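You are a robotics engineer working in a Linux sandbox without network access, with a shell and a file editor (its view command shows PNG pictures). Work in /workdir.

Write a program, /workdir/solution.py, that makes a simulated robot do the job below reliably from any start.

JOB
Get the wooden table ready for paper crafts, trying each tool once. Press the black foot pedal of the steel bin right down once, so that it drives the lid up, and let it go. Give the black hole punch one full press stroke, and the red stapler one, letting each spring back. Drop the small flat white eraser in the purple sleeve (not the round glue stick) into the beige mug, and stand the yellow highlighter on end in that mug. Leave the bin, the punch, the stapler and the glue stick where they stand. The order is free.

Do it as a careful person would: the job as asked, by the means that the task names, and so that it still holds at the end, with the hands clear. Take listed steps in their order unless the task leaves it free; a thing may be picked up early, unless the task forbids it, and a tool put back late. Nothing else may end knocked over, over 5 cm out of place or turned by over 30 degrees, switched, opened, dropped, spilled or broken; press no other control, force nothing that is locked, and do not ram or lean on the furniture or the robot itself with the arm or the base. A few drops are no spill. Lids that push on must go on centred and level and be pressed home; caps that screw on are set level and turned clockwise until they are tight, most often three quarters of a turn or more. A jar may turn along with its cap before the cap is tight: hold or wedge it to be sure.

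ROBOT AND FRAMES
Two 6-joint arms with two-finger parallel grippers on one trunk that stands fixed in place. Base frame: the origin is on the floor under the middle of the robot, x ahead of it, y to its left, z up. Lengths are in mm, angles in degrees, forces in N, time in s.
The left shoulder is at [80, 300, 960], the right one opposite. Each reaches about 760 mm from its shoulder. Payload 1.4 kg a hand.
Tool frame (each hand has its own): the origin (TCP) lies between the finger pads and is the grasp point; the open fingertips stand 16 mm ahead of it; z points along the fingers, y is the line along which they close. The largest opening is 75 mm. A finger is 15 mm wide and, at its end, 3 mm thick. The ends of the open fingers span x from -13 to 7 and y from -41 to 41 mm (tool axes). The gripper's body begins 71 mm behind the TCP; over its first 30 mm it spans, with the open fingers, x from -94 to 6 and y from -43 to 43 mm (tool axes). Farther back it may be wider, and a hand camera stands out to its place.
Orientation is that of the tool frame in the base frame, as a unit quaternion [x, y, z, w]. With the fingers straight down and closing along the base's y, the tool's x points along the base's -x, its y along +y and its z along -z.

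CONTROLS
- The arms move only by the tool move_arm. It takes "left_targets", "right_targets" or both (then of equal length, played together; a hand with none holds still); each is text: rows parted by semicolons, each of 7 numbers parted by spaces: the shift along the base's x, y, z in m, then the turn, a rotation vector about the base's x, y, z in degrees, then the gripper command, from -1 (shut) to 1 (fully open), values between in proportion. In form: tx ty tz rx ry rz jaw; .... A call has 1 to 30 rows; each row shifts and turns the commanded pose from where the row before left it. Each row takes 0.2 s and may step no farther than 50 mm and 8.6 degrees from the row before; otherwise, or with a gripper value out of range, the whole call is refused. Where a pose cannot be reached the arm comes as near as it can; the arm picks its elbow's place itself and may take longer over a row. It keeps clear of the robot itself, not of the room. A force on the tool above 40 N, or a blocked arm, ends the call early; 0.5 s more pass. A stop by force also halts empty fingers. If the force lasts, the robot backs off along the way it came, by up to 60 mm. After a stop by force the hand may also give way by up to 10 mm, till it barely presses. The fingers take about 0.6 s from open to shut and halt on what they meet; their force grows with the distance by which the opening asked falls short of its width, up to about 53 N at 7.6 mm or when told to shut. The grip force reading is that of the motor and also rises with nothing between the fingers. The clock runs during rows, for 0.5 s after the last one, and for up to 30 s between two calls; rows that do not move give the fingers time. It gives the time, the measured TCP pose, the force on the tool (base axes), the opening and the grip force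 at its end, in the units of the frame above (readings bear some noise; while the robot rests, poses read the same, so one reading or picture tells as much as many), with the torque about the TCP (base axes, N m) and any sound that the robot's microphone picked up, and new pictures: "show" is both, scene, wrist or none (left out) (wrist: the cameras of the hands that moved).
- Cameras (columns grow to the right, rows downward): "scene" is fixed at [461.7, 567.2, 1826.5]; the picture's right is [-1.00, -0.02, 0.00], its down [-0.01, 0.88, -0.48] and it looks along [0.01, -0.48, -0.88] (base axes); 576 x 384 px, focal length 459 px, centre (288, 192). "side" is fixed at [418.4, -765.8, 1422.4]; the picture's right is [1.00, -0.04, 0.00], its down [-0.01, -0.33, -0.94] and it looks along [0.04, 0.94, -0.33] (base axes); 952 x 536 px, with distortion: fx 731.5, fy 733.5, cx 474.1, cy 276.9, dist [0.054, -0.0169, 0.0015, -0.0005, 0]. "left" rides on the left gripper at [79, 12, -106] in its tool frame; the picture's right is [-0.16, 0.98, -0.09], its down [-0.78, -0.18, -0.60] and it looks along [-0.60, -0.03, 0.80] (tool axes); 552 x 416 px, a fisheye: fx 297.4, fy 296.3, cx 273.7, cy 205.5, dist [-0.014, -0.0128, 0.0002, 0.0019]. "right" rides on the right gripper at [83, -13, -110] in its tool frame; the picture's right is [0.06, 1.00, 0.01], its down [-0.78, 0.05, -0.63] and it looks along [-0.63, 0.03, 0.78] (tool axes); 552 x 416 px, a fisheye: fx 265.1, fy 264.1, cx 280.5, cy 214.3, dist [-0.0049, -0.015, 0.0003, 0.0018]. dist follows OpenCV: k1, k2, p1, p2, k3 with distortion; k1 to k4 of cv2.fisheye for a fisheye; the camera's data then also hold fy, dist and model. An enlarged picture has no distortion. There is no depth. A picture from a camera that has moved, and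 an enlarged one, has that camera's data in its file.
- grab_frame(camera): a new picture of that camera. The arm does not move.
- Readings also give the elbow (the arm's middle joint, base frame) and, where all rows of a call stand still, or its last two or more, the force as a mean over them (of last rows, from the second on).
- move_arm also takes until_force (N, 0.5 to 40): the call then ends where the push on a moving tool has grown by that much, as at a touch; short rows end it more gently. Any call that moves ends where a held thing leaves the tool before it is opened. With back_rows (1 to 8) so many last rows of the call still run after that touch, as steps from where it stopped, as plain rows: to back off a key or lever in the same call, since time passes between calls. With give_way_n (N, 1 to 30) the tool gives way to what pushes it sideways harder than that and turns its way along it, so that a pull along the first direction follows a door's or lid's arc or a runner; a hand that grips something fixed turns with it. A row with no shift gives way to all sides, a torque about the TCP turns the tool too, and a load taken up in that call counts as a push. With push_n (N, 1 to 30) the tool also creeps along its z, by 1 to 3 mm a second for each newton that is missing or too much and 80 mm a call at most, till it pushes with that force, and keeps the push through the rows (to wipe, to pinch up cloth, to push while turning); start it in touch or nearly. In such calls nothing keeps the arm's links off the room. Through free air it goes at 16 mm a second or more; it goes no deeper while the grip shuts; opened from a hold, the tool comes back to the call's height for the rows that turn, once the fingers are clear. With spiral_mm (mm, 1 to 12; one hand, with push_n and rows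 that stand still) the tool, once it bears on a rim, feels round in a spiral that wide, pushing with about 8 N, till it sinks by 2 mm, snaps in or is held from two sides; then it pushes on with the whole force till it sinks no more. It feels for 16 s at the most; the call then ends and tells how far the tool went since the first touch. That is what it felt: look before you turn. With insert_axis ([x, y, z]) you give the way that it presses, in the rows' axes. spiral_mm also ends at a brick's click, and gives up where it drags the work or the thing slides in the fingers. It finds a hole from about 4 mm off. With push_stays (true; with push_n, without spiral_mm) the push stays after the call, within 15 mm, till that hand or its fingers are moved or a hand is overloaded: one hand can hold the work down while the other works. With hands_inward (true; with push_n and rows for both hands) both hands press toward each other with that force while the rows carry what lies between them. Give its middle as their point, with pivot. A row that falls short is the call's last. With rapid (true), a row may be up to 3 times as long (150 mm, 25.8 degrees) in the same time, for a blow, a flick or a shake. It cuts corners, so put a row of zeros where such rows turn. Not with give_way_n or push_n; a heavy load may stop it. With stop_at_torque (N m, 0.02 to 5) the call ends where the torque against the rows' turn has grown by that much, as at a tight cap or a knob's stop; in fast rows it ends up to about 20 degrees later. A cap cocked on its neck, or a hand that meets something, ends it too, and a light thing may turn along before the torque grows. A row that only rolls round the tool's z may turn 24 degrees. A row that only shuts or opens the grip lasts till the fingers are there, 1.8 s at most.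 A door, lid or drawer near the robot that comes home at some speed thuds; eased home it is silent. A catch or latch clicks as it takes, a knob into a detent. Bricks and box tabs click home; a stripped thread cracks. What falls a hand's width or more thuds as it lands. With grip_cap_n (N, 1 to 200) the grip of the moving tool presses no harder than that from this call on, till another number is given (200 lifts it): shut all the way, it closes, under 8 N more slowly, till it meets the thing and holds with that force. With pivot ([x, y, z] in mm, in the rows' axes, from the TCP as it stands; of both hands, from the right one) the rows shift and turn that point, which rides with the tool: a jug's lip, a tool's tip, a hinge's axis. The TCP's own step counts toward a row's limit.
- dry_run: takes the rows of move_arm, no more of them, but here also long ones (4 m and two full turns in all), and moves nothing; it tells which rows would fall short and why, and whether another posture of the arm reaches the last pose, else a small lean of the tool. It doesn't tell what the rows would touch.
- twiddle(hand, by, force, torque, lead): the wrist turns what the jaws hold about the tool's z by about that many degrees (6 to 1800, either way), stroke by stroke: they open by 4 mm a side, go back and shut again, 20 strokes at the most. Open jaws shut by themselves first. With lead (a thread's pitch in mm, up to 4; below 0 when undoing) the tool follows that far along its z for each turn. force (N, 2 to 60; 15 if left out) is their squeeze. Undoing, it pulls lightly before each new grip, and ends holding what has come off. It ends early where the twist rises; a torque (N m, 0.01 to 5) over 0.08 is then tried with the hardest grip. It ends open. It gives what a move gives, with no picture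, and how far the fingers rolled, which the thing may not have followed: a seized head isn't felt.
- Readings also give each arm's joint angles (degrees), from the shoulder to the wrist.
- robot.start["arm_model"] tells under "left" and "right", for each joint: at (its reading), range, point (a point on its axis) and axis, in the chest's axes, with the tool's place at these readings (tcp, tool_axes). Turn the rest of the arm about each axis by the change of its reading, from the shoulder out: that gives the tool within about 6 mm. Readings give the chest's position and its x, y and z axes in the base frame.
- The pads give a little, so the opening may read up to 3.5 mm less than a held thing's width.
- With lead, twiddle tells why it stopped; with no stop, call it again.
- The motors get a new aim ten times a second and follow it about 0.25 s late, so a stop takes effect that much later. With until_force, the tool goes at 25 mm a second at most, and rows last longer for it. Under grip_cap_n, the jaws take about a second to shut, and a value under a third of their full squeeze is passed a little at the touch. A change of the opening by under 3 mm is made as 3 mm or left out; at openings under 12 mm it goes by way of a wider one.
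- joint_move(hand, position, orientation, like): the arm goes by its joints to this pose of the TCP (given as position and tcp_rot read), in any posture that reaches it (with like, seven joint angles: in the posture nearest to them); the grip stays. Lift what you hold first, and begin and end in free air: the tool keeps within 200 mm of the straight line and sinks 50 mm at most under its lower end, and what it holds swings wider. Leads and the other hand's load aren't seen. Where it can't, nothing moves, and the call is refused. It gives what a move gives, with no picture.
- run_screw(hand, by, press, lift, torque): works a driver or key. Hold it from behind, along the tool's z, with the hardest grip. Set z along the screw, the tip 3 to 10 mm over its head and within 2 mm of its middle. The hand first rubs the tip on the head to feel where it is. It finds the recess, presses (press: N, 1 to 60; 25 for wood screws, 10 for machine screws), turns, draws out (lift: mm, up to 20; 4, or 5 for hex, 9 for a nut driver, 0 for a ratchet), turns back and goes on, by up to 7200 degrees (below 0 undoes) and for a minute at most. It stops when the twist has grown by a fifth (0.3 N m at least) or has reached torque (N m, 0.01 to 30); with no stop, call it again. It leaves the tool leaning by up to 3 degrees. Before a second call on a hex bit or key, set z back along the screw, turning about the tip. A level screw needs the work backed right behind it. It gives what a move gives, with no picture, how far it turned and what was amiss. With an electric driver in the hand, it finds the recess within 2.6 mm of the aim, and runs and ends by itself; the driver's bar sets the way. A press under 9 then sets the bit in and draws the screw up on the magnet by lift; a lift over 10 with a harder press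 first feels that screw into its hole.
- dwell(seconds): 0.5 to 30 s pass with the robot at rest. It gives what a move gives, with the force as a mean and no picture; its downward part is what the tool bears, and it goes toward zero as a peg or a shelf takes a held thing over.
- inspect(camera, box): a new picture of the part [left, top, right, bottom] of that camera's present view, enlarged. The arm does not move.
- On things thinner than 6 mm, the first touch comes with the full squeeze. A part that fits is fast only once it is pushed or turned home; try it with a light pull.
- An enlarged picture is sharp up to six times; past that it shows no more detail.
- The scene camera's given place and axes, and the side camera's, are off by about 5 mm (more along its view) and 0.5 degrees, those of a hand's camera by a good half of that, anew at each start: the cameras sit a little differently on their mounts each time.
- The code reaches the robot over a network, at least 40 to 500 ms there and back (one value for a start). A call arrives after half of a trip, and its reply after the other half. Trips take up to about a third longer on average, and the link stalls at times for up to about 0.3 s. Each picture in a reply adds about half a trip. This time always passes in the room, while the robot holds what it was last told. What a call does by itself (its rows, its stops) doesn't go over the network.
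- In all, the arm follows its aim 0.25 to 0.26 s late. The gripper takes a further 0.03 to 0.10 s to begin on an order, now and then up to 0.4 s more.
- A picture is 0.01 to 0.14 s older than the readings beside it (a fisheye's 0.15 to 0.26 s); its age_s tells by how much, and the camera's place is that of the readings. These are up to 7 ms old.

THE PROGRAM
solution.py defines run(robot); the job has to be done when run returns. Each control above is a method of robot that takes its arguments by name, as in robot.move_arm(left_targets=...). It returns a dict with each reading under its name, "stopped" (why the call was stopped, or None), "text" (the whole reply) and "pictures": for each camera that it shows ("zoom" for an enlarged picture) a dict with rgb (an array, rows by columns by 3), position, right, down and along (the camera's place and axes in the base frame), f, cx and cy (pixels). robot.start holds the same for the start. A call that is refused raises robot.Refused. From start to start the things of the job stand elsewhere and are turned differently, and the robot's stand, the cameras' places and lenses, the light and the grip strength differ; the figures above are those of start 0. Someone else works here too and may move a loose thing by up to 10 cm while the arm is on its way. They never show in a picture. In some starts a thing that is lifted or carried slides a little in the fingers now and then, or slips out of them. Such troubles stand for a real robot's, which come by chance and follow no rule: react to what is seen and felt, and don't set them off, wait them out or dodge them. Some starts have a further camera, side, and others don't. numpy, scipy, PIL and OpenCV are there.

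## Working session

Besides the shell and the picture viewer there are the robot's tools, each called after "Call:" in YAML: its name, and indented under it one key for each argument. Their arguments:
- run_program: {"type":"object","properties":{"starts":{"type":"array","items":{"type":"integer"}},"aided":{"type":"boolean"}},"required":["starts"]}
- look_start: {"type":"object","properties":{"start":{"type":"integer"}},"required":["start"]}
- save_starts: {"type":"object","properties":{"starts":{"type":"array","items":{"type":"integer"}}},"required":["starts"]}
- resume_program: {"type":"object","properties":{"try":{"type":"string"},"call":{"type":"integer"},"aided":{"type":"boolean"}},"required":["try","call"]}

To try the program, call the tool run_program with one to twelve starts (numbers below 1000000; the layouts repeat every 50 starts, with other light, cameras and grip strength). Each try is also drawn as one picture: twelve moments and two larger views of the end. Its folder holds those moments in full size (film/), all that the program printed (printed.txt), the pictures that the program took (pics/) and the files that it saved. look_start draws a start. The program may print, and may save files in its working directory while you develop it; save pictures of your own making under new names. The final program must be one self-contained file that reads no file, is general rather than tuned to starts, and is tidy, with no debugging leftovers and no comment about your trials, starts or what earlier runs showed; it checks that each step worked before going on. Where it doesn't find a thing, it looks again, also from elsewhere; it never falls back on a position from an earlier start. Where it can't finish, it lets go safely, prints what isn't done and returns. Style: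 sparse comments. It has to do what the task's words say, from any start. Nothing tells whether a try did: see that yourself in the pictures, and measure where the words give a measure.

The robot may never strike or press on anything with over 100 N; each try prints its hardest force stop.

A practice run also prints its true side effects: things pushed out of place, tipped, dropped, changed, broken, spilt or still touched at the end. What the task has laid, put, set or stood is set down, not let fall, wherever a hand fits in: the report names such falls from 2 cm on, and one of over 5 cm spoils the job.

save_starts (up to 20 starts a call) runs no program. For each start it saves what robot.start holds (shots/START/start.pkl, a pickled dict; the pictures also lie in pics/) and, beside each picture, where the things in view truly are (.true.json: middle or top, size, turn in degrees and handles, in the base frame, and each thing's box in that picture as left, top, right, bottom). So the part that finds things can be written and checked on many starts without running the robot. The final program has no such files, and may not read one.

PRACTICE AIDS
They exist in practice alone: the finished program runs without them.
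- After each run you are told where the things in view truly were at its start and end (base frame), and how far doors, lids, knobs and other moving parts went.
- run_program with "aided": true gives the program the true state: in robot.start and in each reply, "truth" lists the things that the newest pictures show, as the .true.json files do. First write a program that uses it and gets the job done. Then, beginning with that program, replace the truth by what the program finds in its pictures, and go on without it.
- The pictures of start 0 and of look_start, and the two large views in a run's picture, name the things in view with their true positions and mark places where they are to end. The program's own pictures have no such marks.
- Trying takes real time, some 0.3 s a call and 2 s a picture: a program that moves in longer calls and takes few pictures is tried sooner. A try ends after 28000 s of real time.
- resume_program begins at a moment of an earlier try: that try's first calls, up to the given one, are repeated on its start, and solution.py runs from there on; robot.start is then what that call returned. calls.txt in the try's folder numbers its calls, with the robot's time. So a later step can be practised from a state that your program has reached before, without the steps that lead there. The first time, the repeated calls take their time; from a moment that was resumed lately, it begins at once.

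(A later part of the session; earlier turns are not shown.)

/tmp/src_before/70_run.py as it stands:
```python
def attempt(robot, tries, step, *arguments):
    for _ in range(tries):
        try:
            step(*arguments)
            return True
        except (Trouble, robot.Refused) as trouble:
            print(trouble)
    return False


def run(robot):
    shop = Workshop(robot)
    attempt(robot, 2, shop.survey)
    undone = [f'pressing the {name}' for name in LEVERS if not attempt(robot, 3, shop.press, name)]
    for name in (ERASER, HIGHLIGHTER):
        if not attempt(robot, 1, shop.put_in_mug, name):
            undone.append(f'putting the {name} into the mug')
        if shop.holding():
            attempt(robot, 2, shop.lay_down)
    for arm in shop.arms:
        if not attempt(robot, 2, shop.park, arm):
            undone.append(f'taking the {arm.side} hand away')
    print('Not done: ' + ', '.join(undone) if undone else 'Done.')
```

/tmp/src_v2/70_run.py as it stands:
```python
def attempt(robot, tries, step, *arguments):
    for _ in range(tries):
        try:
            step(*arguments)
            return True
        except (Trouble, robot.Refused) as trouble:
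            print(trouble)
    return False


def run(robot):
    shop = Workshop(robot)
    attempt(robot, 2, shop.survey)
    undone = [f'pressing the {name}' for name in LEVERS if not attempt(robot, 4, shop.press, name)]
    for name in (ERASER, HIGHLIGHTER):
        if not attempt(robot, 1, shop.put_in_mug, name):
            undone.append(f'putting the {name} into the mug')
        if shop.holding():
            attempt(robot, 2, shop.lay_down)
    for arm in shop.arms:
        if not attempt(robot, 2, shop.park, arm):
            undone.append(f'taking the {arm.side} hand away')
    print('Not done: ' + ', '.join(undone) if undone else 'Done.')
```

Call:
run_program:
  starts: [420,421,423,424,426,427,428,430,431,432,434,436]

```text
start 420: the program ran to its end; ended at 317 s after 181 calls; force stops 0; side effects: none; picture: runs/042_start420/film.png
truly, at the start (base frame, mm): trash can pedal middle [651.0, -351.0, 937.0], turned to -0.0 degrees (shut 0.0, open 6.0); hole punch lever middle [771.0, 64.0, 952.0], turned to -0.0 degrees (shut 0.0, open 16.0); stapler arm middle [613.0, -9.0, 938.0], turned to -0.0 degrees (shut 0.0, open 9.0); eraser middle [542.0, 136.0, 904.0], turned 11.0 degrees; cart mug top [728.0, 297.0, 903.0], turned -172.0 degrees; highlighter middle [586.0, 413.0, 907.0], turned 38.0 degrees; mug middle [710.0, 294.0, 948.0], turned -172.0 degrees; stapler middle [613.0, -8.0, 914.0], turned -114.0 degrees
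truly, at the end (base frame, mm): trash can pedal middle [651.0, -351.0, 937.0], turned to -0.0 degrees (shut 0.0, open 6.0); hole punch lever middle [771.0, 64.0, 952.0], turned to -0.0 degrees (shut 0.0, open 16.0); stapler arm middle [613.0, -9.0, 938.0], turned to -0.0 degrees (shut 0.0, open 9.0); eraser middle [720.0, 302.0, 909.0], turned -26.0 degrees; cart mug top [728.0, 297.0, 903.0], turned -172.0 degrees; highlighter middle [739.0, 294.0, 976.0], turned 69.0 degrees; stapler middle [613.0, -8.0, 914.0], turned -114.0 degrees; mug middle [710.0, 294.0, 948.0], turned -172.0 degrees
truly, parts that move: trash can pedal turns from 0 (shut) to 6 (open) degrees: -0 at the start, -0 to 6.5 on the way, -0 at the end; hole punch lever turns from 0 (shut) to 16 (open) degrees: -0 at the start, -0 to 16 on the way, -0 at the end; stapler arm turns from 0 (shut) to 9 (open) degrees: -0 at the start, -0 to 9 on the way, -0 at the end; trash can lid turns from 0 (shut) to 94 (open) degrees: -0 at the start, -0 to 26.4 on the way, -0 at the end
the eraser is not to be seen
Not done: putting the eraser into the mug

start 421: the program ran to its end; ended at 305 s after 179 calls; force stops 0; side effects: none; picture: runs/042_start421/film.png
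truly, at the start (base frame, mm): trash can pedal middle [519.0, -279.0, 935.0], turned to -0.0 degrees (shut 0.0, open 6.0); hole punch lever middle [598.0, -131.0, 952.0], turned to -0.0 degrees (shut 0.0, open 16.0); stapler arm middle [453.0, -201.0, 935.0], turned to -0.0 degrees (shut 0.0, open 9.0); eraser middle [428.0, -25.0, 902.0], turned 117.0 degrees; cart mug top [484.0, 72.0, 901.0], turned 4.0 degrees; highlighter middle [478.0, 241.0, 905.0], turned -111.0 degrees; mug middle [502.0, 74.0, 946.0], turned 4.0 degrees; stapler middle [453.0, -199.0, 911.0], turned -78.0 degrees; trash can middle [632.0, -377.0, 1069.0], turned -131.0 degrees
truly, at the end (base frame, mm): trash can pedal middle [519.0, -279.0, 935.0], turned to -0.0 degrees (shut 0.0, open 6.0); hole punch lever middle [598.0, -131.0, 952.0], turned to -0.0 degrees (shut 0.0, open 16.0); stapler arm middle [453.0, -201.0, 935.0], turned to -0.0 degrees (shut 0.0, open 9.0); eraser middle [488.0, 54.0, 907.0], turned -169.0 degrees; cart mug top [484.0, 72.0, 901.0], turned 4.0 degrees; highlighter middle [498.0, 58.0, 960.0], turned 119.0 degrees; stapler middle [453.0, -199.0, 911.0], turned -78.0 degrees; mug middle [502.0, 74.0, 946.0], turned 4.0 degrees; trash can middle [632.0, -377.0, 1069.0], turned -131.0 degrees; hole punch middle [606.0, -136.0, 914.0], turned -121.0 degrees; trash can lid middle [632.0, -377.0, 1259.0], turned to -0.0 degrees (shut 0.0, open 94.0)
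truly, parts that move: trash can pedal turns from 0 (shut) to 6 (open) degrees: -0 at the start, -0 to 6.5 on the way, -0 at the end; hole punch lever turns from 0 (shut) to 16 (open) degrees: -0 at the start, -0 to 16 on the way, -0 at the end; stapler arm turns from 0 (shut) to 9 (open) degrees: -0 at the start, -0 to 9 on the way, -0 at the end; trash can lid turns from 0 (shut) to 94 (open) degrees: -0 at the start, -0 to 24.4 on the way, -0 at the end
the left arm stopped in row 5 (left hand): the held thing left the tool; the commanded pose is now the measured one
the left arm stopped in row 5 (left hand): the held thing left the tool; the commanded pose is now the measured one
Done.

start 423: the program ran to its end; ended at 209 s after 134 calls; force stops 0; side effects: none; picture: runs/042_start423/film.png
truly, at the start (base frame, mm): trash can pedal middle [528.0, -220.0, 933.0], turned to -0.0 degrees (shut 0.0, open 6.0); hole punch lever middle [692.0, 61.0, 950.0], turned to -0.0 degrees (shut 0.0, open 16.0); stapler arm middle [521.0, 4.0, 937.0], turned to -0.0 degrees (shut 0.0, open 9.0); eraser middle [487.0, 160.0, 900.0], turned 139.0 degrees; cart mug top [638.0, 291.0, 899.0], turned -32.0 degrees; highlighter middle [582.0, 398.0, 902.0], turned -123.0 degrees; mug middle [653.0, 281.0, 944.0], turned -32.0 degrees; stapler middle [523.0, 5.0, 911.0], turned -148.0 degrees; trash can middle [672.0, -262.0, 1066.0], turned -106.0 degrees
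truly, at the end (base frame, mm): trash can pedal middle [528.0, -220.0, 933.0], turned to -0.0 degrees (shut 0.0, open 6.0); hole punch lever middle [693.0, 61.0, 950.0], turned to -0.0 degrees (shut 0.0, open 16.0); stapler arm middle [521.0, 4.0, 937.0], turned to -0.0 degrees (shut 0.0, open 9.0); eraser middle [642.0, 276.0, 905.0], turned -174.0 degrees; cart mug top [638.0, 291.0, 899.0], turned -32.0 degrees; highlighter middle [641.0, 304.0, 960.0], turned -17.0 degrees; mug middle [653.0, 281.0, 944.0], turned -32.0 degrees; stapler middle [523.0, 5.0, 911.0], turned -148.0 degrees; trash can middle [672.0, -262.0, 1066.0], turned -106.0 degrees; trash can lid middle [671.0, -262.0, 1257.0], turned to -0.0 degrees (shut 0.0, open 94.0)
truly, parts that move: trash can pedal turns from 0 (shut) to 6 (open) degrees: -0 at the start, -0 to 6.5 on the way, -0 at the end; hole punch lever turns from 0 (shut) to 16 (open) degrees: -0 at the start, -0 to 16 on the way, -0 at the end; stapler arm turns from 0 (shut) to 9 (open) degrees: -0 at the start, -0 to 9 on the way, -0 at the end; trash can lid turns from 0 (shut) to 94 (open) degrees: -0 at the start, -0 to 13.9 on the way, -0 at the end
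Done.

start 424: the program ran to its end; ended at 251 s after 137 calls; force stops 0; side effects: none; picture: runs/042_start424/film.png
truly, at the start (base frame, mm): trash can pedal middle [520.0, -301.0, 933.0], turned to -0.0 degrees (shut 0.0, open 6.0); hole punch lever middle [661.0, 54.0, 951.0], turned to -0.0 degrees (shut 0.0, open 16.0); stapler arm middle [490.0, -28.0, 937.0], turned to -0.0 degrees (shut 0.0, open 9.0); eraser middle [442.0, 98.0, 899.0], turned -78.0 degrees; cart mug top [547.0, 188.0, 899.0], turned 83.0 degrees; highlighter middle [479.0, 368.0, 902.0], turned 68.0 degrees; mug middle [550.0, 206.0, 944.0], turned 83.0 degrees; stapler middle [490.0, -26.0, 911.0], turned -103.0 degrees; trash can middle [663.0, -255.0, 1066.0], turned -72.0 degrees; hole punch middle [671.0, 54.0, 912.0], turned -92.0 degrees
truly, at the end (base frame, mm): trash can pedal middle [520.0, -301.0, 933.0], turned to -0.0 degrees (shut 0.0, open 6.0); hole punch lever middle [661.0, 54.0, 951.0], turned to -0.0 degrees (shut 0.0, open 16.0); stapler arm middle [490.0, -28.0, 937.0], turned to -0.0 degrees (shut 0.0, open 9.0); eraser middle [558.0, 197.0, 904.0], turned -43.0 degrees; cart mug top [547.0, 188.0, 899.0], turned 83.0 degrees; highlighter middle [539.0, 185.0, 960.0], turned -25.0 degrees; mug middle [550.0, 206.0, 944.0], turned 83.0 degrees; stapler middle [490.0, -26.0, 911.0], turned -103.0 degrees; trash can middle [663.0, -255.0, 1066.0], turned -72.0 degrees; trash can lid middle [662.0, -256.0, 1257.0], turned to -0.0 degrees (shut 0.0, open 94.0)
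truly, parts that move: trash can pedal turns from 0 (shut) to 6 (open) degrees: -0 at the start, -0 to 6.5 on the way, -0 at the end; hole punch lever turns from 0 (shut) to 16 (open) degrees: -0 at the start, -0 to 16 on the way, -0 at the end; stapler arm turns from 0 (shut) to 9 (open) degrees: -0 at the start, -0 to 9 on the way, -0 at the end; trash can lid turns from 0 (shut) to 94 (open) degrees: -0 at the start, -0 to 18.6 on the way, -0 at the end
Done.

start 426: the program ran to its end; ended at 238 s after 153 calls; force stops 0; side effects: none; picture: runs/042_start426/film.png
truly, at the start (base frame, mm): trash can pedal middle [684.0, -456.0, 945.0], turned to -0.0 degrees (shut 0.0, open 6.0); hole punch lever middle [807.0, -114.0, 962.0], turned to -0.0 degrees (shut 0.0, open 16.0); stapler arm middle [651.0, -179.0, 947.0], turned to -0.0 degrees (shut 0.0, open 9.0); eraser middle [593.0, -82.0, 912.0], turned -177.0 degrees; cart mug top [716.0, 20.0, 911.0], turned -10.0 degrees; highlighter middle [698.0, 244.0, 915.0], turned -43.0 degrees; mug middle [734.0, 17.0, 956.0], turned -10.0 degrees
truly, at the end (base frame, mm): trash can pedal middle [684.0, -456.0, 945.0], turned to -0.0 degrees (shut 0.0, open 6.0); hole punch lever middle [807.0, -114.0, 962.0], turned to -0.0 degrees (shut 0.0, open 16.0); stapler arm middle [651.0, -180.0, 947.0], turned to -0.0 degrees (shut 0.0, open 9.0); eraser middle [719.0, 16.0, 917.0], turned -131.0 degrees; cart mug top [716.0, 21.0, 911.0], turned -10.0 degrees; highlighter middle [696.0, 36.0, 972.0], turned -12.0 degrees; stapler middle [652.0, -178.0, 922.0], turned -105.0 degrees
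truly, parts that move: trash can pedal turns from 0 (shut) to 6 (open) degrees: -0 at the start, -0 to 6.5 on the way, -0 at the end; hole punch lever turns from 0 (shut) to 16 (open) degrees: -0 at the start, -0 to 16 on the way, -0 at the end; stapler arm turns from 0 (shut) to 9 (open) degrees: -0 at the start, -0 to 9 on the way, -0 at the end; trash can lid turns from 0 (shut) to 94 (open) degrees: -0 at the start, -0 to 26 on the way, -0 at the end
Done.

start 427: the program ran to its end; ended at 292 s after 156 calls; force stops 0; side effects: none; picture: runs/042_start427/film.png
truly, at the start (base frame, mm): trash can pedal middle [557.0, -317.0, 941.0], turned to -0.0 degrees (shut 0.0, open 6.0); hole punch lever middle [639.0, -42.0, 958.0], turned to -0.0 degrees (shut 0.0, open 16.0); stapler arm middle [492.0, -106.0, 944.0], turned to -0.0 degrees (shut 0.0, open 9.0); eraser middle [416.0, 12.0, 908.0], turned 88.0 degrees; cart mug top [515.0, 92.0, 907.0], turned 25.0 degrees; highlighter middle [410.0, 164.0, 910.0], turned -98.0 degrees; stapler middle [492.0, -105.0, 918.0], turned -90.0 degrees; mug middle [531.0, 99.0, 952.0], turned 25.0 degrees; trash can middle [703.0, -352.0, 1074.0], turned -104.0 degrees; hole punch middle [648.0, -38.0, 920.0], turned -68.0 degrees
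truly, at the end (base frame, mm): trash can pedal middle [557.0, -317.0, 941.0], turned to -0.0 degrees (shut 0.0, open 6.0); hole punch lever middle [639.0, -42.0, 958.0], turned to -0.0 degrees (shut 0.0, open 16.0); stapler arm middle [492.0, -106.0, 944.0], turned to -0.0 degrees (shut 0.0, open 9.0); eraser middle [520.0, 82.0, 913.0], turned -167.0 degrees; cart mug top [515.0, 92.0, 907.0], turned 25.0 degrees; highlighter middle [507.0, 104.0, 968.0], turned 79.0 degrees; stapler middle [492.0, -105.0, 918.0], turned -90.0 degrees; mug middle [531.0, 99.0, 952.0], turned 25.0 degrees; trash can middle [703.0, -352.0, 1074.0], turned -104.0 degrees
truly, parts that move: trash can pedal turns from 0 (shut) to 6 (open) degrees: -0 at the start, -0 to 6.5 on the way, -0 at the end; hole punch lever turns from 0 (shut) to 16 (open) degrees: -0 at the start, -0 to 16 on the way, -0 at the end; stapler arm turns from 0 (shut) to 9 (open) degrees: -0 at the start, -0 to 9 on the way, -0 at the end; trash can lid turns from 0 (shut) to 94 (open) degrees: -0 at the start, -0 to 23.8 on the way, -0 at the end
the left arm stopped in row 4 (left hand): the held thing left the tool; the commanded pose is now the measured one
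Done.

start 428: the program ran to its end; ended at 273 s after 159 calls; force stops 0; side effects: none; picture: runs/042_start428/film.png
truly, at the start (base frame, mm): trash can pedal middle [610.0, -243.0, 937.0], turned to -0.0 degrees (shut 0.0, open 6.0); hole punch lever middle [669.0, 123.0, 954.0], turned to -0.0 degrees (shut 0.0, open 16.0); stapler arm middle [511.0, 40.0, 937.0], turned to -0.0 degrees (shut 0.0, open 9.0); eraser middle [449.0, 157.0, 904.0], turned 19.0 degrees; cart mug top [562.0, 244.0, 903.0], turned 17.0 degrees; highlighter middle [470.0, 301.0, 907.0], turned 19.0 degrees; mug middle [580.0, 249.0, 948.0], turned 17.0 degrees; stapler middle [511.0, 41.0, 913.0], turned -123.0 degrees; hole punch middle [676.0, 130.0, 916.0], turned -45.0 degrees
truly, at the end (base frame, mm): trash can pedal middle [610.0, -243.0, 937.0], turned to -0.0 degrees (shut 0.0, open 6.0); hole punch lever middle [669.0, 123.0, 954.0], turned to -0.0 degrees (shut 0.0, open 16.0); stapler arm middle [511.0, 40.0, 937.0], turned to -0.0 degrees (shut 0.0, open 9.0); eraser middle [575.0, 258.0, 909.0], turned -45.0 degrees; cart mug top [562.0, 243.0, 903.0], turned 17.0 degrees; highlighter middle [558.0, 239.0, 964.0], turned -4.0 degrees; mug middle [580.0, 249.0, 948.0], turned 17.0 degrees; stapler middle [511.0, 41.0, 913.0], turned -123.0 degrees; hole punch middle [676.0, 130.0, 916.0], turned -45.0 degrees
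truly, parts that move: trash can pedal turns from 0 (shut) to 6 (open) degrees: -0 at the start, -0 to 6.5 on the way, -0 at the end; hole punch lever turns from 0 (shut) to 16 (open) degrees: -0 at the start, -0 to 16 on the way, -0 at the end; stapler arm turns from 0 (shut) to 9 (open) degrees: -0 at the start, -0 to 9 on the way, -0 at the end; trash can lid turns from 0 (shut) to 94 (open) degrees: -0 at the start, -0 to 25 on the way, -0 at the end
Done.

start 430: the program ran to its end; ended at 300 s after 183 calls; force stops 0; side effects: none; picture: runs/042_start430/film.png
truly, at the start (base frame, mm): trash can pedal middle [704.0, -402.0, 944.0], turned to -0.0 degrees (shut 0.0, open 6.0); hole punch lever middle [759.0, 15.0, 960.0], turned to -0.0 degrees (shut 0.0, open 16.0); stapler arm middle [609.0, -68.0, 949.0], turned to -0.0 degrees (shut 0.0, open 9.0); eraser middle [545.0, 50.0, 911.0], turned 116.0 degrees; cart mug top [716.0, 183.0, 910.0], turned 54.0 degrees; highlighter middle [529.0, 308.0, 914.0], turned -29.0 degrees; stapler middle [610.0, -67.0, 922.0], turned -127.0 degrees; mug middle [726.0, 198.0, 955.0], turned 54.0 degrees; trash can middle [813.0, -299.0, 1078.0], turned -47.0 degrees
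truly, at the end (base frame, mm): trash can pedal middle [704.0, -402.0, 944.0], turned to -0.0 degrees (shut 0.0, open 6.0); hole punch lever middle [760.0, 16.0, 960.0], turned to -0.0 degrees (shut 0.0, open 16.0); stapler arm middle [610.0, -68.0, 949.0], turned to -0.0 degrees (shut 0.0, open 9.0); eraser middle [717.0, 172.0, 916.0], turned 175.0 degrees; cart mug top [716.0, 183.0, 910.0], turned 54.0 degrees; highlighter middle [728.0, 199.0, 971.0], turned 25.0 degrees; stapler middle [611.0, -67.0, 922.0], turned -128.0 degrees
truly, parts that move: trash can pedal turns from 0 (shut) to 6 (open) degrees: -0 at the start, -0 to 6.5 on the way, -0 at the end; hole punch lever turns from 0 (shut) to 16 (open) degrees: -0 at the start, -0 to 16 on the way, -0 at the end; stapler arm turns from 0 (shut) to 9 (open) degrees: -0 at the start, -0 to 9 on the way, -0 at the end; trash can lid turns from 0 (shut) to 94 (open) degrees: -0 at the start, -0 to 10.9 on the way, -0 at the end
the stapler went down by only 8 mm
Done.

start 431: the program ran to its end; ended at 350 s after 199 calls; force stops 0; side effects: none; picture: runs/042_start431/film.png
truly, at the start (base frame, mm): trash can pedal middle [522.0, -346.0, 932.0], turned to -0.0 degrees (shut 0.0, open 6.0); hole punch lever middle [698.0, -4.0, 951.0], turned to -0.0 degrees (shut 0.0, open 16.0); stapler arm middle [545.0, -50.0, 937.0], turned to -0.0 degrees (shut 0.0, open 9.0); eraser middle [503.0, 84.0, 899.0], turned -37.0 degrees; cart mug top [622.0, 131.0, 898.0], turned 23.0 degrees; highlighter middle [608.0, 323.0, 902.0], turned 80.0 degrees; mug middle [639.0, 138.0, 943.0], turned 23.0 degrees; stapler middle [546.0, -48.0, 910.0], turned -134.0 degrees; trash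 can middle [668.0, -312.0, 1066.0], turned -77.0 degrees; glue stick middle [807.0, 165.0, 938.0], turned 126.0 degrees; hole punch middle [707.0, -9.0, 912.0], turned -117.0 degrees
truly, at the end (base frame, mm): trash can pedal middle [522.0, -346.0, 932.0], turned to -0.0 degrees (shut 0.0, open 6.0); hole punch lever middle [698.0, -4.0, 951.0], turned to -0.0 degrees (shut 0.0, open 16.0); stapler arm middle [545.0, -50.0, 937.0], turned to -0.0 degrees (shut 0.0, open 9.0); eraser middle [653.0, 156.0, 904.0], turned -42.0 degrees; cart mug top [643.0, 144.0, 898.0], turned 26.0 degrees; highlighter middle [635.0, 137.0, 959.0], turned -157.0 degrees; stapler middle [546.0, -48.0, 910.0], turned -134.0 degrees; trash can middle [668.0, -312.0, 1066.0], turned -77.0 degrees; mug middle [660.0, 152.0, 943.0], turned 26.0 degrees; trash can lid middle [667.0, -312.0, 1256.0], turned to -0.0 degrees (shut 0.0, open 94.0)
truly, parts that move: trash can pedal turns from 0 (shut) to 6 (open) degrees: -0 at the start, -0 to 6.5 on the way, -0 at the end; hole punch lever turns from 0 (shut) to 16 (open) degrees: -0 at the start, -0 to 16 on the way, -0 at the end; stapler arm turns from 0 (shut) to 9 (open) degrees: -0 at the start, -0 to 9 on the way, -0 at the end; trash can lid turns from 0 (shut) to 94 (open) degrees: -0 at the start, -0 to 26.3 on the way, -0 at the end
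the left arm stopped in row 6 (left hand): the held thing left the tool; the commanded pose is now the measured one
Done.

start 432: the program ran to its end; ended at 231 s after 155 calls; force stops 0; side effects: none; picture: runs/042_start432/film.png
truly, at the start (base frame, mm): trash can pedal middle [625.0, -144.0, 929.0], turned to -0.0 degrees (shut 0.0, open 6.0); hole punch lever middle [709.0, 102.0, 948.0], turned to -0.0 degrees (shut 0.0, open 16.0); stapler arm middle [560.0, 0.0, 929.0], turned to -0.0 degrees (shut 0.0, open 9.0); eraser middle [495.0, 145.0, 896.0], turned 160.0 degrees; cart mug top [601.0, 258.0, 895.0], turned 75.0 degrees; highlighter middle [549.0, 366.0, 899.0], turned -127.0 degrees; mug middle [606.0, 276.0, 940.0], turned 75.0 degrees; stapler middle [560.0, 1.0, 905.0], turned -92.0 degrees; trash can middle [774.0, -137.0, 1063.0], turned -88.0 degrees
truly, at the end (base frame, mm): trash can pedal middle [625.0, -144.0, 929.0], turned to -0.0 degrees (shut 0.0, open 6.0); hole punch lever middle [709.0, 102.0, 948.0], turned to -0.0 degrees (shut 0.0, open 16.0); stapler arm middle [560.0, 0.0, 929.0], turned to -0.0 degrees (shut 0.0, open 9.0); eraser middle [608.0, 242.0, 901.0], turned -143.0 degrees; cart mug top [601.0, 258.0, 895.0], turned 75.0 degrees; highlighter middle [587.0, 266.0, 956.0], turned -10.0 degrees; mug middle [606.0, 276.0, 940.0], turned 75.0 degrees; stapler middle [560.0, 1.0, 905.0], turned -92.0 degrees
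truly, parts that move: trash can pedal turns from 0 (shut) to 6 (open) degrees: -0 at the start, -0 to 6.5 on the way, -0 at the end; hole punch lever turns from 0 (shut) to 16 (open) degrees: -0 at the start, -0 to 16 on the way, -0 at the end; stapler arm turns from 0 (shut) to 9 (open) degrees: -0 at the start, -0 to 9 on the way, -0 at the end; trash can lid turns from 0 (shut) to 94 (open) degrees: -0 at the start, -0 to 28.6 on the way, -0 at the end
Done.

start 434: the program ran to its end; ended at 215 s after 148 calls; force stops 0; side effects: none; picture: runs/042_start434/film.png
truly, at the start (base frame, mm): trash can pedal middle [568.0, -198.0, 939.0], turned to -0.0 degrees (shut 0.0, open 6.0); hole punch lever middle [705.0, -3.0, 954.0], turned to -0.0 degrees (shut 0.0, open 16.0); stapler arm middle [537.0, -57.0, 941.0], turned to -0.0 degrees (shut 0.0, open 9.0); eraser middle [501.0, 56.0, 906.0], turned 12.0 degrees; cart mug top [574.0, 150.0, 905.0], turned -47.0 degrees; highlighter middle [570.0, 280.0, 909.0], turned 130.0 degrees; mug middle [586.0, 137.0, 950.0], turned -47.0 degrees; stapler middle [538.0, -56.0, 916.0], turned -127.0 degrees; trash can middle [713.0, -238.0, 1073.0], turned -106.0 degrees; hole punch middle [709.0, -12.0, 918.0], turned -156.0 degrees
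truly, at the end (base frame, mm): trash can pedal middle [568.0, -198.0, 939.0], turned to -0.0 degrees (shut 0.0, open 6.0); hole punch lever middle [705.0, -3.0, 954.0], turned to -0.0 degrees (shut 0.0, open 16.0); stapler arm middle [537.0, -57.0, 941.0], turned to -0.0 degrees (shut 0.0, open 9.0); eraser middle [570.0, 138.0, 911.0], turned -3.0 degrees; cart mug top [574.0, 150.0, 905.0], turned -47.0 degrees; highlighter middle [575.0, 160.0, 966.0], turned -34.0 degrees; mug middle [586.0, 137.0, 950.0], turned -47.0 degrees; stapler middle [538.0, -56.0, 916.0], turned -126.0 degrees; trash can middle [713.0, -238.0, 1073.0], turned -106.0 degrees
truly, parts that move: trash can pedal turns from 0 (shut) to 6 (open) degrees: -0 at the start, -0 to 6.5 on the way, -0 at the end; hole punch lever turns from 0 (shut) to 16 (open) degrees: -0 at the start, -0 to 16 on the way, -0 at the end; stapler arm turns from 0 (shut) to 9 (open) degrees: -0 at the start, -0 to 9 on the way, -0 at the end; trash can lid turns from 0 (shut) to 94 (open) degrees: -0 at the start, -0 to 36.3 on the way, -0 at the end
Done.

start 436: the program ran to its end; ended at 352 s after 200 calls; force stops 0; side effects: none; picture: runs/042_start436/film.png
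truly, at the start (base frame, mm): trash can pedal middle [571.0, -283.0, 943.0], turned to -0.0 degrees (shut 0.0, open 6.0); hole punch lever middle [772.0, 26.0, 960.0], turned to -0.0 degrees (shut 0.0, open 16.0); stapler arm middle [629.0, -42.0, 944.0], turned to -0.0 degrees (shut 0.0, open 9.0); eraser middle [549.0, 67.0, 910.0], turned 86.0 degrees; cart mug top [695.0, 164.0, 909.0], turned -133.0 degrees; highlighter middle [586.0, 254.0, 913.0], turned 111.0 degrees; mug middle [683.0, 150.0, 954.0], turned -133.0 degrees; stapler middle [630.0, -41.0, 920.0], turned -149.0 degrees; trash can middle [721.0, -275.0, 1077.0], turned -87.0 degrees
truly, at the end (base frame, mm): trash can pedal middle [571.0, -283.0, 943.0], turned to -0.0 degrees (shut 0.0, open 6.0); hole punch lever middle [772.0, 26.0, 960.0], turned to -0.0 degrees (shut 0.0, open 16.0); stapler arm middle [629.0, -42.0, 944.0], turned to -0.0 degrees (shut 0.0, open 9.0); eraser middle [688.0, 182.0, 915.0], turned 16.0 degrees; cart mug top [696.0, 164.0, 909.0], turned -133.0 degrees; highlighter middle [695.0, 164.0, 970.0], turned -6.0 degrees; stapler middle [630.0, -41.0, 920.0], turned -149.0 degrees; trash can middle [721.0, -275.0, 1077.0], turned -87.0 degrees; mug middle [683.0, 150.0, 954.0], turned -133.0 degrees
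truly, parts that move: trash can pedal turns from 0 (shut) to 6 (open) degrees: -0 at the start, -0 to 6.5 on the way, -0 at the end; hole punch lever turns from 0 (shut) to 16 (open) degrees: -0 at the start, -0 to 16 on the way, -0 at the end; stapler arm turns from 0 (shut) to 9 (open) degrees: -0 at the start, -0 to 9 on the way, -0 at the end; trash can lid turns from 0 (shut) to 94 (open) degrees: -0 at the start, -0 to 16.5 on the way, -0 at the end
the left arm stopped in row 1 (left hand): the held thing left the tool; the commanded pose is now the measured one
the eraser is not to be seen
Not done: putting the eraser into the mug
```

```bash
cd /workdir && ls && wc -l src/*.py && cat src/60_job.py src/70_run.py
```

```text
cam.py
dev
kin.py
mk.sh
mont.py
pics
runs
shots
solution.py
src
start0
truths.py
view
   75 src/10_head.py
   86 src/20_shapes.py
  219 src/30_arm.py
  153 src/40_view.py
  353 src/50_scene.py
  231 src/55_plans.py
  350 src/60_job.py
   24 src/70_run.py
 1491 total
# The job.

NEEDED = [STAPLER, HIGHLIGHTER, ERASER, MUG, PUNCH, BIN]
GRIP_FORCE, MOST_FORCE = 30, 29
MOST_LAG, BRIEF_LAG = 35 * DEG, 46 * DEG
FLEX = .08


class Workshop:
    def __init__(self, robot):
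        self.robot = robot
        self.arms = [Arm(robot, side) for side in ('left', 'right')]
        self.scene = Scene(self.arms)
        self.planner = Planner(self.scene)
        self.fixed = [camera for camera in ('scene', 'side') if camera in robot.start['pictures']]
        self.random = np.random.default_rng(0)
        self.held, self.misses, self.gone_from = None, [], {}
        for arm in self.arms:
            self.scene.add_view(arm.side, robot.start['pictures'][arm.side])
        self.scene.forget_views()

    def travel(self, arm, goal):
        for other in self.arms:
            if other is not arm:
                self.park(other)
        arm.travel(goal, self.planner.obstacles(arm) + [self.scene.table_block()])

    def park(self, arm):
        if length(arm.command - PARKED) > .01:
            arm.travel(PARKED + arm.offsets, self.planner.obstacles(arm) + [self.scene.table_block()])

    # Looking.

    def picture(self, camera):
        view = self.scene.add_view(camera, self.robot.grab_frame(camera=camera)['pictures'][camera])
        self.scene.fit([view], self.scene.things.values())
        return view

    def close_ups(self, point, radius):
        views = []
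        for camera in self.fixed:
            whole = View(self.robot.start['pictures'][camera], None)
            size, pixel = np.array([whole.width, whole.height]), whole.project(point)
            if (pixel > 0).all() and (pixel < size).all():
                half = np.minimum(radius / whole.grain(point) * size / whole.height, size / 2)
                centre = np.clip(pixel, half, size - half)
                reply = self.robot.inspect(camera=camera, box=np.r_[centre - half, centre + half].astype(int).tolist())
                views.append(self.scene.add_view(camera, reply['pictures']['zoom']))
        self.scene.fit(views, self.scene.things.values())
        return views

    def viewpoint(self, arm, point, steep):
        """A free posture in which the hand's camera looks past the fingers at the point, from a new side."""
        q = self.random.uniform(LOWEST + 6 * DEG, HIGHEST - 6 * DEG, (60000, 6)) * [0, 1, 1, 1, .7, 1]
        sights = np.array([[-.42, 0, .9]])
        if steep:
            sights = self.random.uniform([-.34, -.8, .9], [-.15, .8, .9], (len(q), 3))
            sights[:, 0] -= self.random.uniform(size=len(q)) * sights[:, 1] ** 2
        p, R = arm.pose(q)
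        eye, ahead = p + R @ arm.camera, (R @ unit(sights)[..., None])[..., 0]
        distance = (eye[:, 2] - point[2]) / np.maximum(-ahead[:, 2], .01)
        met, wanted = eye + distance[:, None] * ahead - arm.root, point - arm.root
        q[:, 0] = np.arctan2(wanted[1], wanted[0]) - np.arctan2(met[:, 1], met[:, 0])
        cost = distance / 200 + 3 * ahead[:, 2] + 10 * steep * length(ahead[:, :2]) + .25 * length(q - arm.aim)
        useful = (abs(length(met[:, :2]) - length(wanted[:2])) < 25) & (distance > 190) & (arm.slack(q) > 4)
        useful &= np.minimum(eye[:, 0], p[:, 0]) > arm.root[0] + 150
        q, cost = q[useful], cost[useful]
        p, R = arm.pose(q)
        for view in self.scene.views:
            cost += 1.5 * np.exp(-(length(p + R @ arm.camera - view.eye) / 120) ** 2)
        roof = self.scene.table_block()._replace(top=self.scene.table + 80)
        cost[arm.room(q, self.planner.obstacles(arm) + [roof], arm.jaws, arm.load) < 40] = np.inf
        return q[cost.argmin()] if np.isfinite(cost).any() else arm.aim

    def glance(self, arm):
        arm.rest(.6)
        return self.picture(arm.side)

    def look_at(self, arm, point, steep=False):
        self.travel(arm, self.viewpoint(arm, point, steep))
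        return self.glance(arm)

    def arms_near(self, point):
        nearest, other = sorted(self.arms, key=lambda arm: length(point - arm.root))
        busy = [arm for arm in self.arms if len(arm.load)]
        return busy or [nearest] + [other] * int(length(point - other.root) < 850)

    def survey(self):
        scene = self.scene
        for arm in self.arms:
            arm.shift(max(1010 - arm.pose(arm.aim)[0][2], 1) * UP, 40)
            arm.follow(PARKED)
        for camera in self.fixed:
            self.picture(camera)
        spots = [place for name in NEEDED[:4] for _, _, place in scene.leads(name, 1)]
        middle = np.r_[np.median(spots or [[500, 0]], axis=0), scene.table]
        leftward = unit(np.cross(UP, middle))
        looks = [(arm, middle) for arm in self.arms_near(middle)]
        looks += [(self.arms_near(middle + d * leftward)[0], middle + d * leftward) for d in (-300, -150, 150)]
        for arm, point in sorted(looks, key=lambda look: look[0].side, reverse=True):
            self.look_at(arm, point)
        missing = [name for name in NEEDED if not scene.find(name)]
        for name in missing[::-1]:
            self.search(name)
        for name, d in ((GLUE, 100), (NAPKINS, 0)):
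            if not scene.find(name):
                beyond = middle + 180 * np.cross(leftward, UP) + d * leftward
                self.look_at(self.arms_near(beyond)[0], beyond)
                scene.find(name)
        scene.fit(scene.views, scene.things.values())

    def search(self, name, near=None):
        """Looks for a thing from more and more places."""
        scene = self.scene
        for attempt in range(7):
            leads = [place for _, _, place in scene.leads(name, 2)]
            if near is not None and attempt < 3:
                place = near[:2]
            elif leads and attempt % 3 < 2:
                place = leads[attempt // 3 % len(leads)]
            else:
                place = self.arms[attempt % 2].root[:2] + 500 * turn(2, self.random.uniform(-.9, .9))[:2, 0]
            point = np.r_[place, scene.table]
            arms = self.arms_near(point)
            self.look_at(arms[attempt % 2 % len(arms)], point)
            if attempt in (0, 3):
                self.close_ups(point, 200)
            if scene.find(name):
                return True
        return False

    def locate(self, name, near=None):
        if name not in self.scene.things and not self.scene.find(name) and not self.search(name, near):
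            raise Trouble(f'the {name} is not to be seen')

    def all_in_place(self, arm, name, strict):
        """Checks from where the hand waits that nothing has been moved, and finds again what has."""
        scene = self.scene
        scene.forget_views()
        self.glance(arm)
        self.picture(self.fixed[0])
        if scene.votes(name) < 1 or min(map(scene.votes, scene.things)) < 0:
            for camera in self.fixed[1:]:
                self.picture(camera)
        in_place = True
        for other, thing in list(scene.things.items()):
            if scene.votes(other) < (strict and other == name):
                del scene.things[other]
                if other == name:
                    self.locate(name, thing.place)
                    in_place = False
                elif scene.find(other):
                    in_place &= length(scene.things[other].place[:2] - thing.place[:2]) < 8
                else:
                    scene.things[other] = thing
        return in_place

    def still_there(self, arm, name):
        """A last look before the hand acts. A thing that has gone is forgotten, but only once from each place."""
        scene, place = self.scene, self.scene.things[name].place[:2]
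        scene.forget_views()
        for camera in [arm.side] + self.fixed:
            scene.add_view(camera, self.robot.grab_frame(camera=camera)['pictures'][camera])
            if scene.votes(name, 8) > 0:
                break
        if scene.votes(name, 8) < 0 and length(place - self.gone_from.get(name, np.inf)) > 8:
            self.gone_from[name] = place
            del scene.things[name]
        scene.forget_views()
        return name in scene.things

    def find_again(self, name, near):
        scene = self.scene
        scene.forget_views()
        self.look_at(self.arms_near(near)[0], np.r_[near[:2], scene.table])
        for camera in self.fixed:
            self.picture(camera)
        return scene.find(name)

    def look_into_mug(self, arm, name):
        scene = self.scene
        scene.forget_views()
        floor = scene.things[MUG].point(scene.table, z=MUG_FLOOR)
        for attempt in range(3):
            steep = name == ERASER or attempt == 0
            for view in self.close_ups(floor + 60 * UP, 110) if attempt == 1 else [self.look_at(arm, floor, steep)]:
                if scene.shows_in_mug(view, name):
                    if name == ERASER:
                        self.planner.in_mug = [scene.on_mug_floor(view, name)]
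                    return True
        return False

    # Acting.

    def approach(self, name, make_plan):
        for attempt in range(4):
            self.locate(name)
            plan = make_plan()
            if not np.isfinite(plan.cost):
                raise Trouble(f'no hand can get at the {name}')
            plan.arm.jaws = plan.opening
            self.travel(plan.arm, plan.way(self.scene.table)[0])
            if self.all_in_place(plan.arm, name, strict=attempt == 0):
                return plan
        raise Trouble(f'the place of the {name} stays uncertain')

    def press(self, name):
        scene, stroke = self.scene, LEVERS[name].stroke
        plan = self.approach(name, lambda: self.planner.press(name, 7 * self.misses.count(name)))
        arm, way, touch = plan.arm, plan.way(scene.table), plan.goal(scene.table)
        arm.follow(way[1], step=15)
        arm.sink_to(touch + 8 * UP, 0)
        if not self.still_there(arm, name):
            arm.follow(way[0], step=15)
            self.find_again(name, touch)
            raise Trouble(f'the {name} has been moved')
        arm.slide_to(touch - 3 * UP, 6)
        aims, travels, home = [way[0], way[1], arm.aim], [0, 0], False
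        try:
            home = self.bear_down(plan, touch, aims, travels)
            if home:
                arm.rest(1)
            arm.follow(*aims[-2:2:-2], *aims[2::-1], step=16)
        except (Trouble, self.robot.Refused) as trouble:
            print(trouble)
        if travels[-1] < (.45 if home else .7) * stroke:
            self.misses.append(name)
            raise Trouble(f'the {name} went down by only {travels[-1]:.0f} mm')

    def bear_down(self, plan, touch, aims, travels):
        """Raises the force step by step till the lever yields no more, or returns False if the fingers slide off."""
        arm, (forward, aside, _) = plan.arm, turn(2, plan.thing.place[2]).T
        lever, top = LEVERS[plan.thing.shape.name], np.r_[touch[:2], min(arm.pose(arm.q)[0][2], touch[2] + 2)]

        def pressing(force, deeper=0):
            q = arm.joints(arm.pose(arm.q)[0] - 1.5 * slip - deeper * UP, plan.turns)
            return arm.strained(q, force * (left * lever.slope * forward - UP))

        left, slip = 1, (arm.pose(arm.q)[0] - top) * [1, 1, 0]
        for force in np.arange(3.5, MOST_FORCE, 2.5):
            lag = angle_between(arm.pose(pressing(force))[1], arm.pose(arm.q)[1])
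            aims.append(pressing(force * min(MOST_LAG / lag, 1)))
            if lag > MOST_LAG:
                # An arm that stays farther behind its aim counts as blocked, so the last push is a brief one.
                peak = pressing(min(force * BRIEF_LAG / lag, force * (1.05 + left), MOST_FORCE), left * lever.stroke)
                arm.follow(peak, peak, peak, peak, aims[-1], step=20)
            else:
                arm.follow(aims[-1], step=12)
            moved = arm.pose(arm.q + FLEX * (arm.q - arm.aim))[0] - top
            left = np.clip(1 + moved[2] / lever.stroke, 0, 1)
            slip = moved * [1, 1, 0] - (1 - left) * lever.drift * forward
            if max(abs(slip @ np.c_[forward, aside]) - lever.leeway) > force / 8 or -moved[2] > lever.stroke + 14:
                return False
            travels.append(-moved[2])
            if lag > MOST_LAG or travels[-3] > max(.75 * lever.stroke, travels[-1] - 2.5):
                break
        return True

    def holding(self):
        if self.held:
            arm, size = self.held.arm, SIZES[self.held.hold.name]
            if arm.jaws > 0 or not size.height - 6 < arm.opening < size.width + 5:
                self.held, arm.load = None, NOTHING
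        return self.held is not None

    def take(self, name, detour):
        scene = self.scene
        plan = self.approach(name, lambda: self.planner.pick(name, detour))
        arm, way, goal = plan.arm, plan.way(scene.table), plan.goal(scene.table) - 2 * UP
        arm.follow(way[1], step=15)
        arm.sink_to(goal, 5)
        if self.still_there(arm, name):
            del scene.things[name]
            if arm.pose(arm.q)[0][2] > goal[2] + 4:
                arm.grip(plan.opening - GRASP_PLAY + 8)
                arm.sink_to(goal, 0)
            self.held, arm.load = plan, plan.hold.balls()
            arm.grip(0, grip_cap_n=GRIP_FORCE)
            if not self.holding() and arm.opening > 2:
                arm.grip(plan.opening)
        arm.follow(*way[-2::-1], step=15)
        if not self.holding():
            self.find_again(name, goal)
            raise Trouble(f'the {name} is not in the hand')

    def let_go(self, plan, into=None):
        arm, name, way, deeper = plan.arm, plan.hold.name, plan.way(self.scene.table), 0 if into else 2
        arm.follow(*way[:-1], step=15)
        arm.sink_to(plan.goal(self.scene.table) - deeper * UP, deeper)
        miss = arm.pose(arm.q)[0] - plan.goal(self.scene.table)
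        if miss[2] > 7:
            arm.shift((miss[2] - 4) * UP, 6)
        if not into or self.still_there(arm, into) and length(miss) < 25:
            arm.grip(RELEASE_OPENING[name])
        kept = self.holding()
        arm.follow(*way[-2::-1], step=12)
        if kept:
            raise Trouble(f'the {name} did not go into the {into}')

    def lay_down(self):
        plan = self.planner.lay(self.held.arm, self.held.hold)
        if not np.isfinite(plan.cost):
            plan = self.held
        self.travel(plan.arm, plan.way(self.scene.table)[0])
        self.let_go(plan)

    def deliver(self):
        """Takes the held thing to the mug; if it has shifted badly in the fingers, it is laid down instead."""
        scene, planner, arm = self.scene, self.planner, self.held.arm
        for _ in range(3):
            plan = self.approach(MUG, lambda: planner.deliver(arm, self.held.hold))
            if not self.holding():
                raise Trouble(f'the {plan.hold.name} has slipped out')
            if plan.hold.name == ERASER:
                return self.let_go(plan, MUG)
            self.close_ups(arm.pose(arm.q)[0] - 40 * UP, 130)
            hold = scene.in_hand(arm, plan.hold)
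            if length(hold.balls() - plan.hold.balls()).max() < 4:
                break
            self.held, arm.load = self.held._replace(hold=hold), hold.balls()
            if planner.deliver(arm, hold).cost > plan.cost + 50:
                return self.lay_down()
        self.let_go(plan, MUG)

    def put_in_mug(self, name):
        scene = self.scene
        self.locate(MUG)
        self.locate(name)
        for attempt in range(8):
            mug = scene.things[MUG].point(scene.table)
            try:
                if not self.holding():
                    self.take(name, 50 + 15 * attempt)
                if self.held.direct:
                    self.deliver()
                else:
                    self.lay_down()
            except (Trouble, self.robot.Refused) as trouble:
                print(trouble)
            arm = max(self.arms, key=lambda arm: length(arm.command - PARKED))
            hand, lost = arm.pose(arm.q)[0], not self.holding() and name not in scene.things
            if MUG not in scene.things and not self.find_again(MUG, mug):
                self.locate(MUG, mug)
            if lost and length(hand[:2] - scene.things[MUG].place[:2]) < 110 and self.look_into_mug(arm, name):
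                return
            if lost and not self.find_again(name, hand):
                self.locate(name, hand)
        raise Trouble(f'the {name} did not get into the mug')


def attempt(tries, step, *arguments):
    """Whatever goes wrong in one step, the others are still done and the hands are taken away."""
    for _ in range(tries):
        try:
            step(*arguments)
            return True
        except Exception as trouble:
            print(trouble)
    return False


def run(robot):
    shop = Workshop(robot)
    attempt(2, shop.survey)
    undone = [f'pressing the {name}' for name in LEVERS if not attempt(4, shop.press, name)]
    for name in (ERASER, HIGHLIGHTER):
        if not attempt(1, shop.put_in_mug, name):
            undone.append(f'putting the {name} into the mug')
        if shop.holding():
            attempt(2, shop.lay_down)
    for arm in shop.arms:
        if not attempt(2, shop.park, arm):
            undone.append(f'taking the {arm.side} hand away')
    print('Not done: ' + ', '.join(undone) if undone else 'Done.')
```

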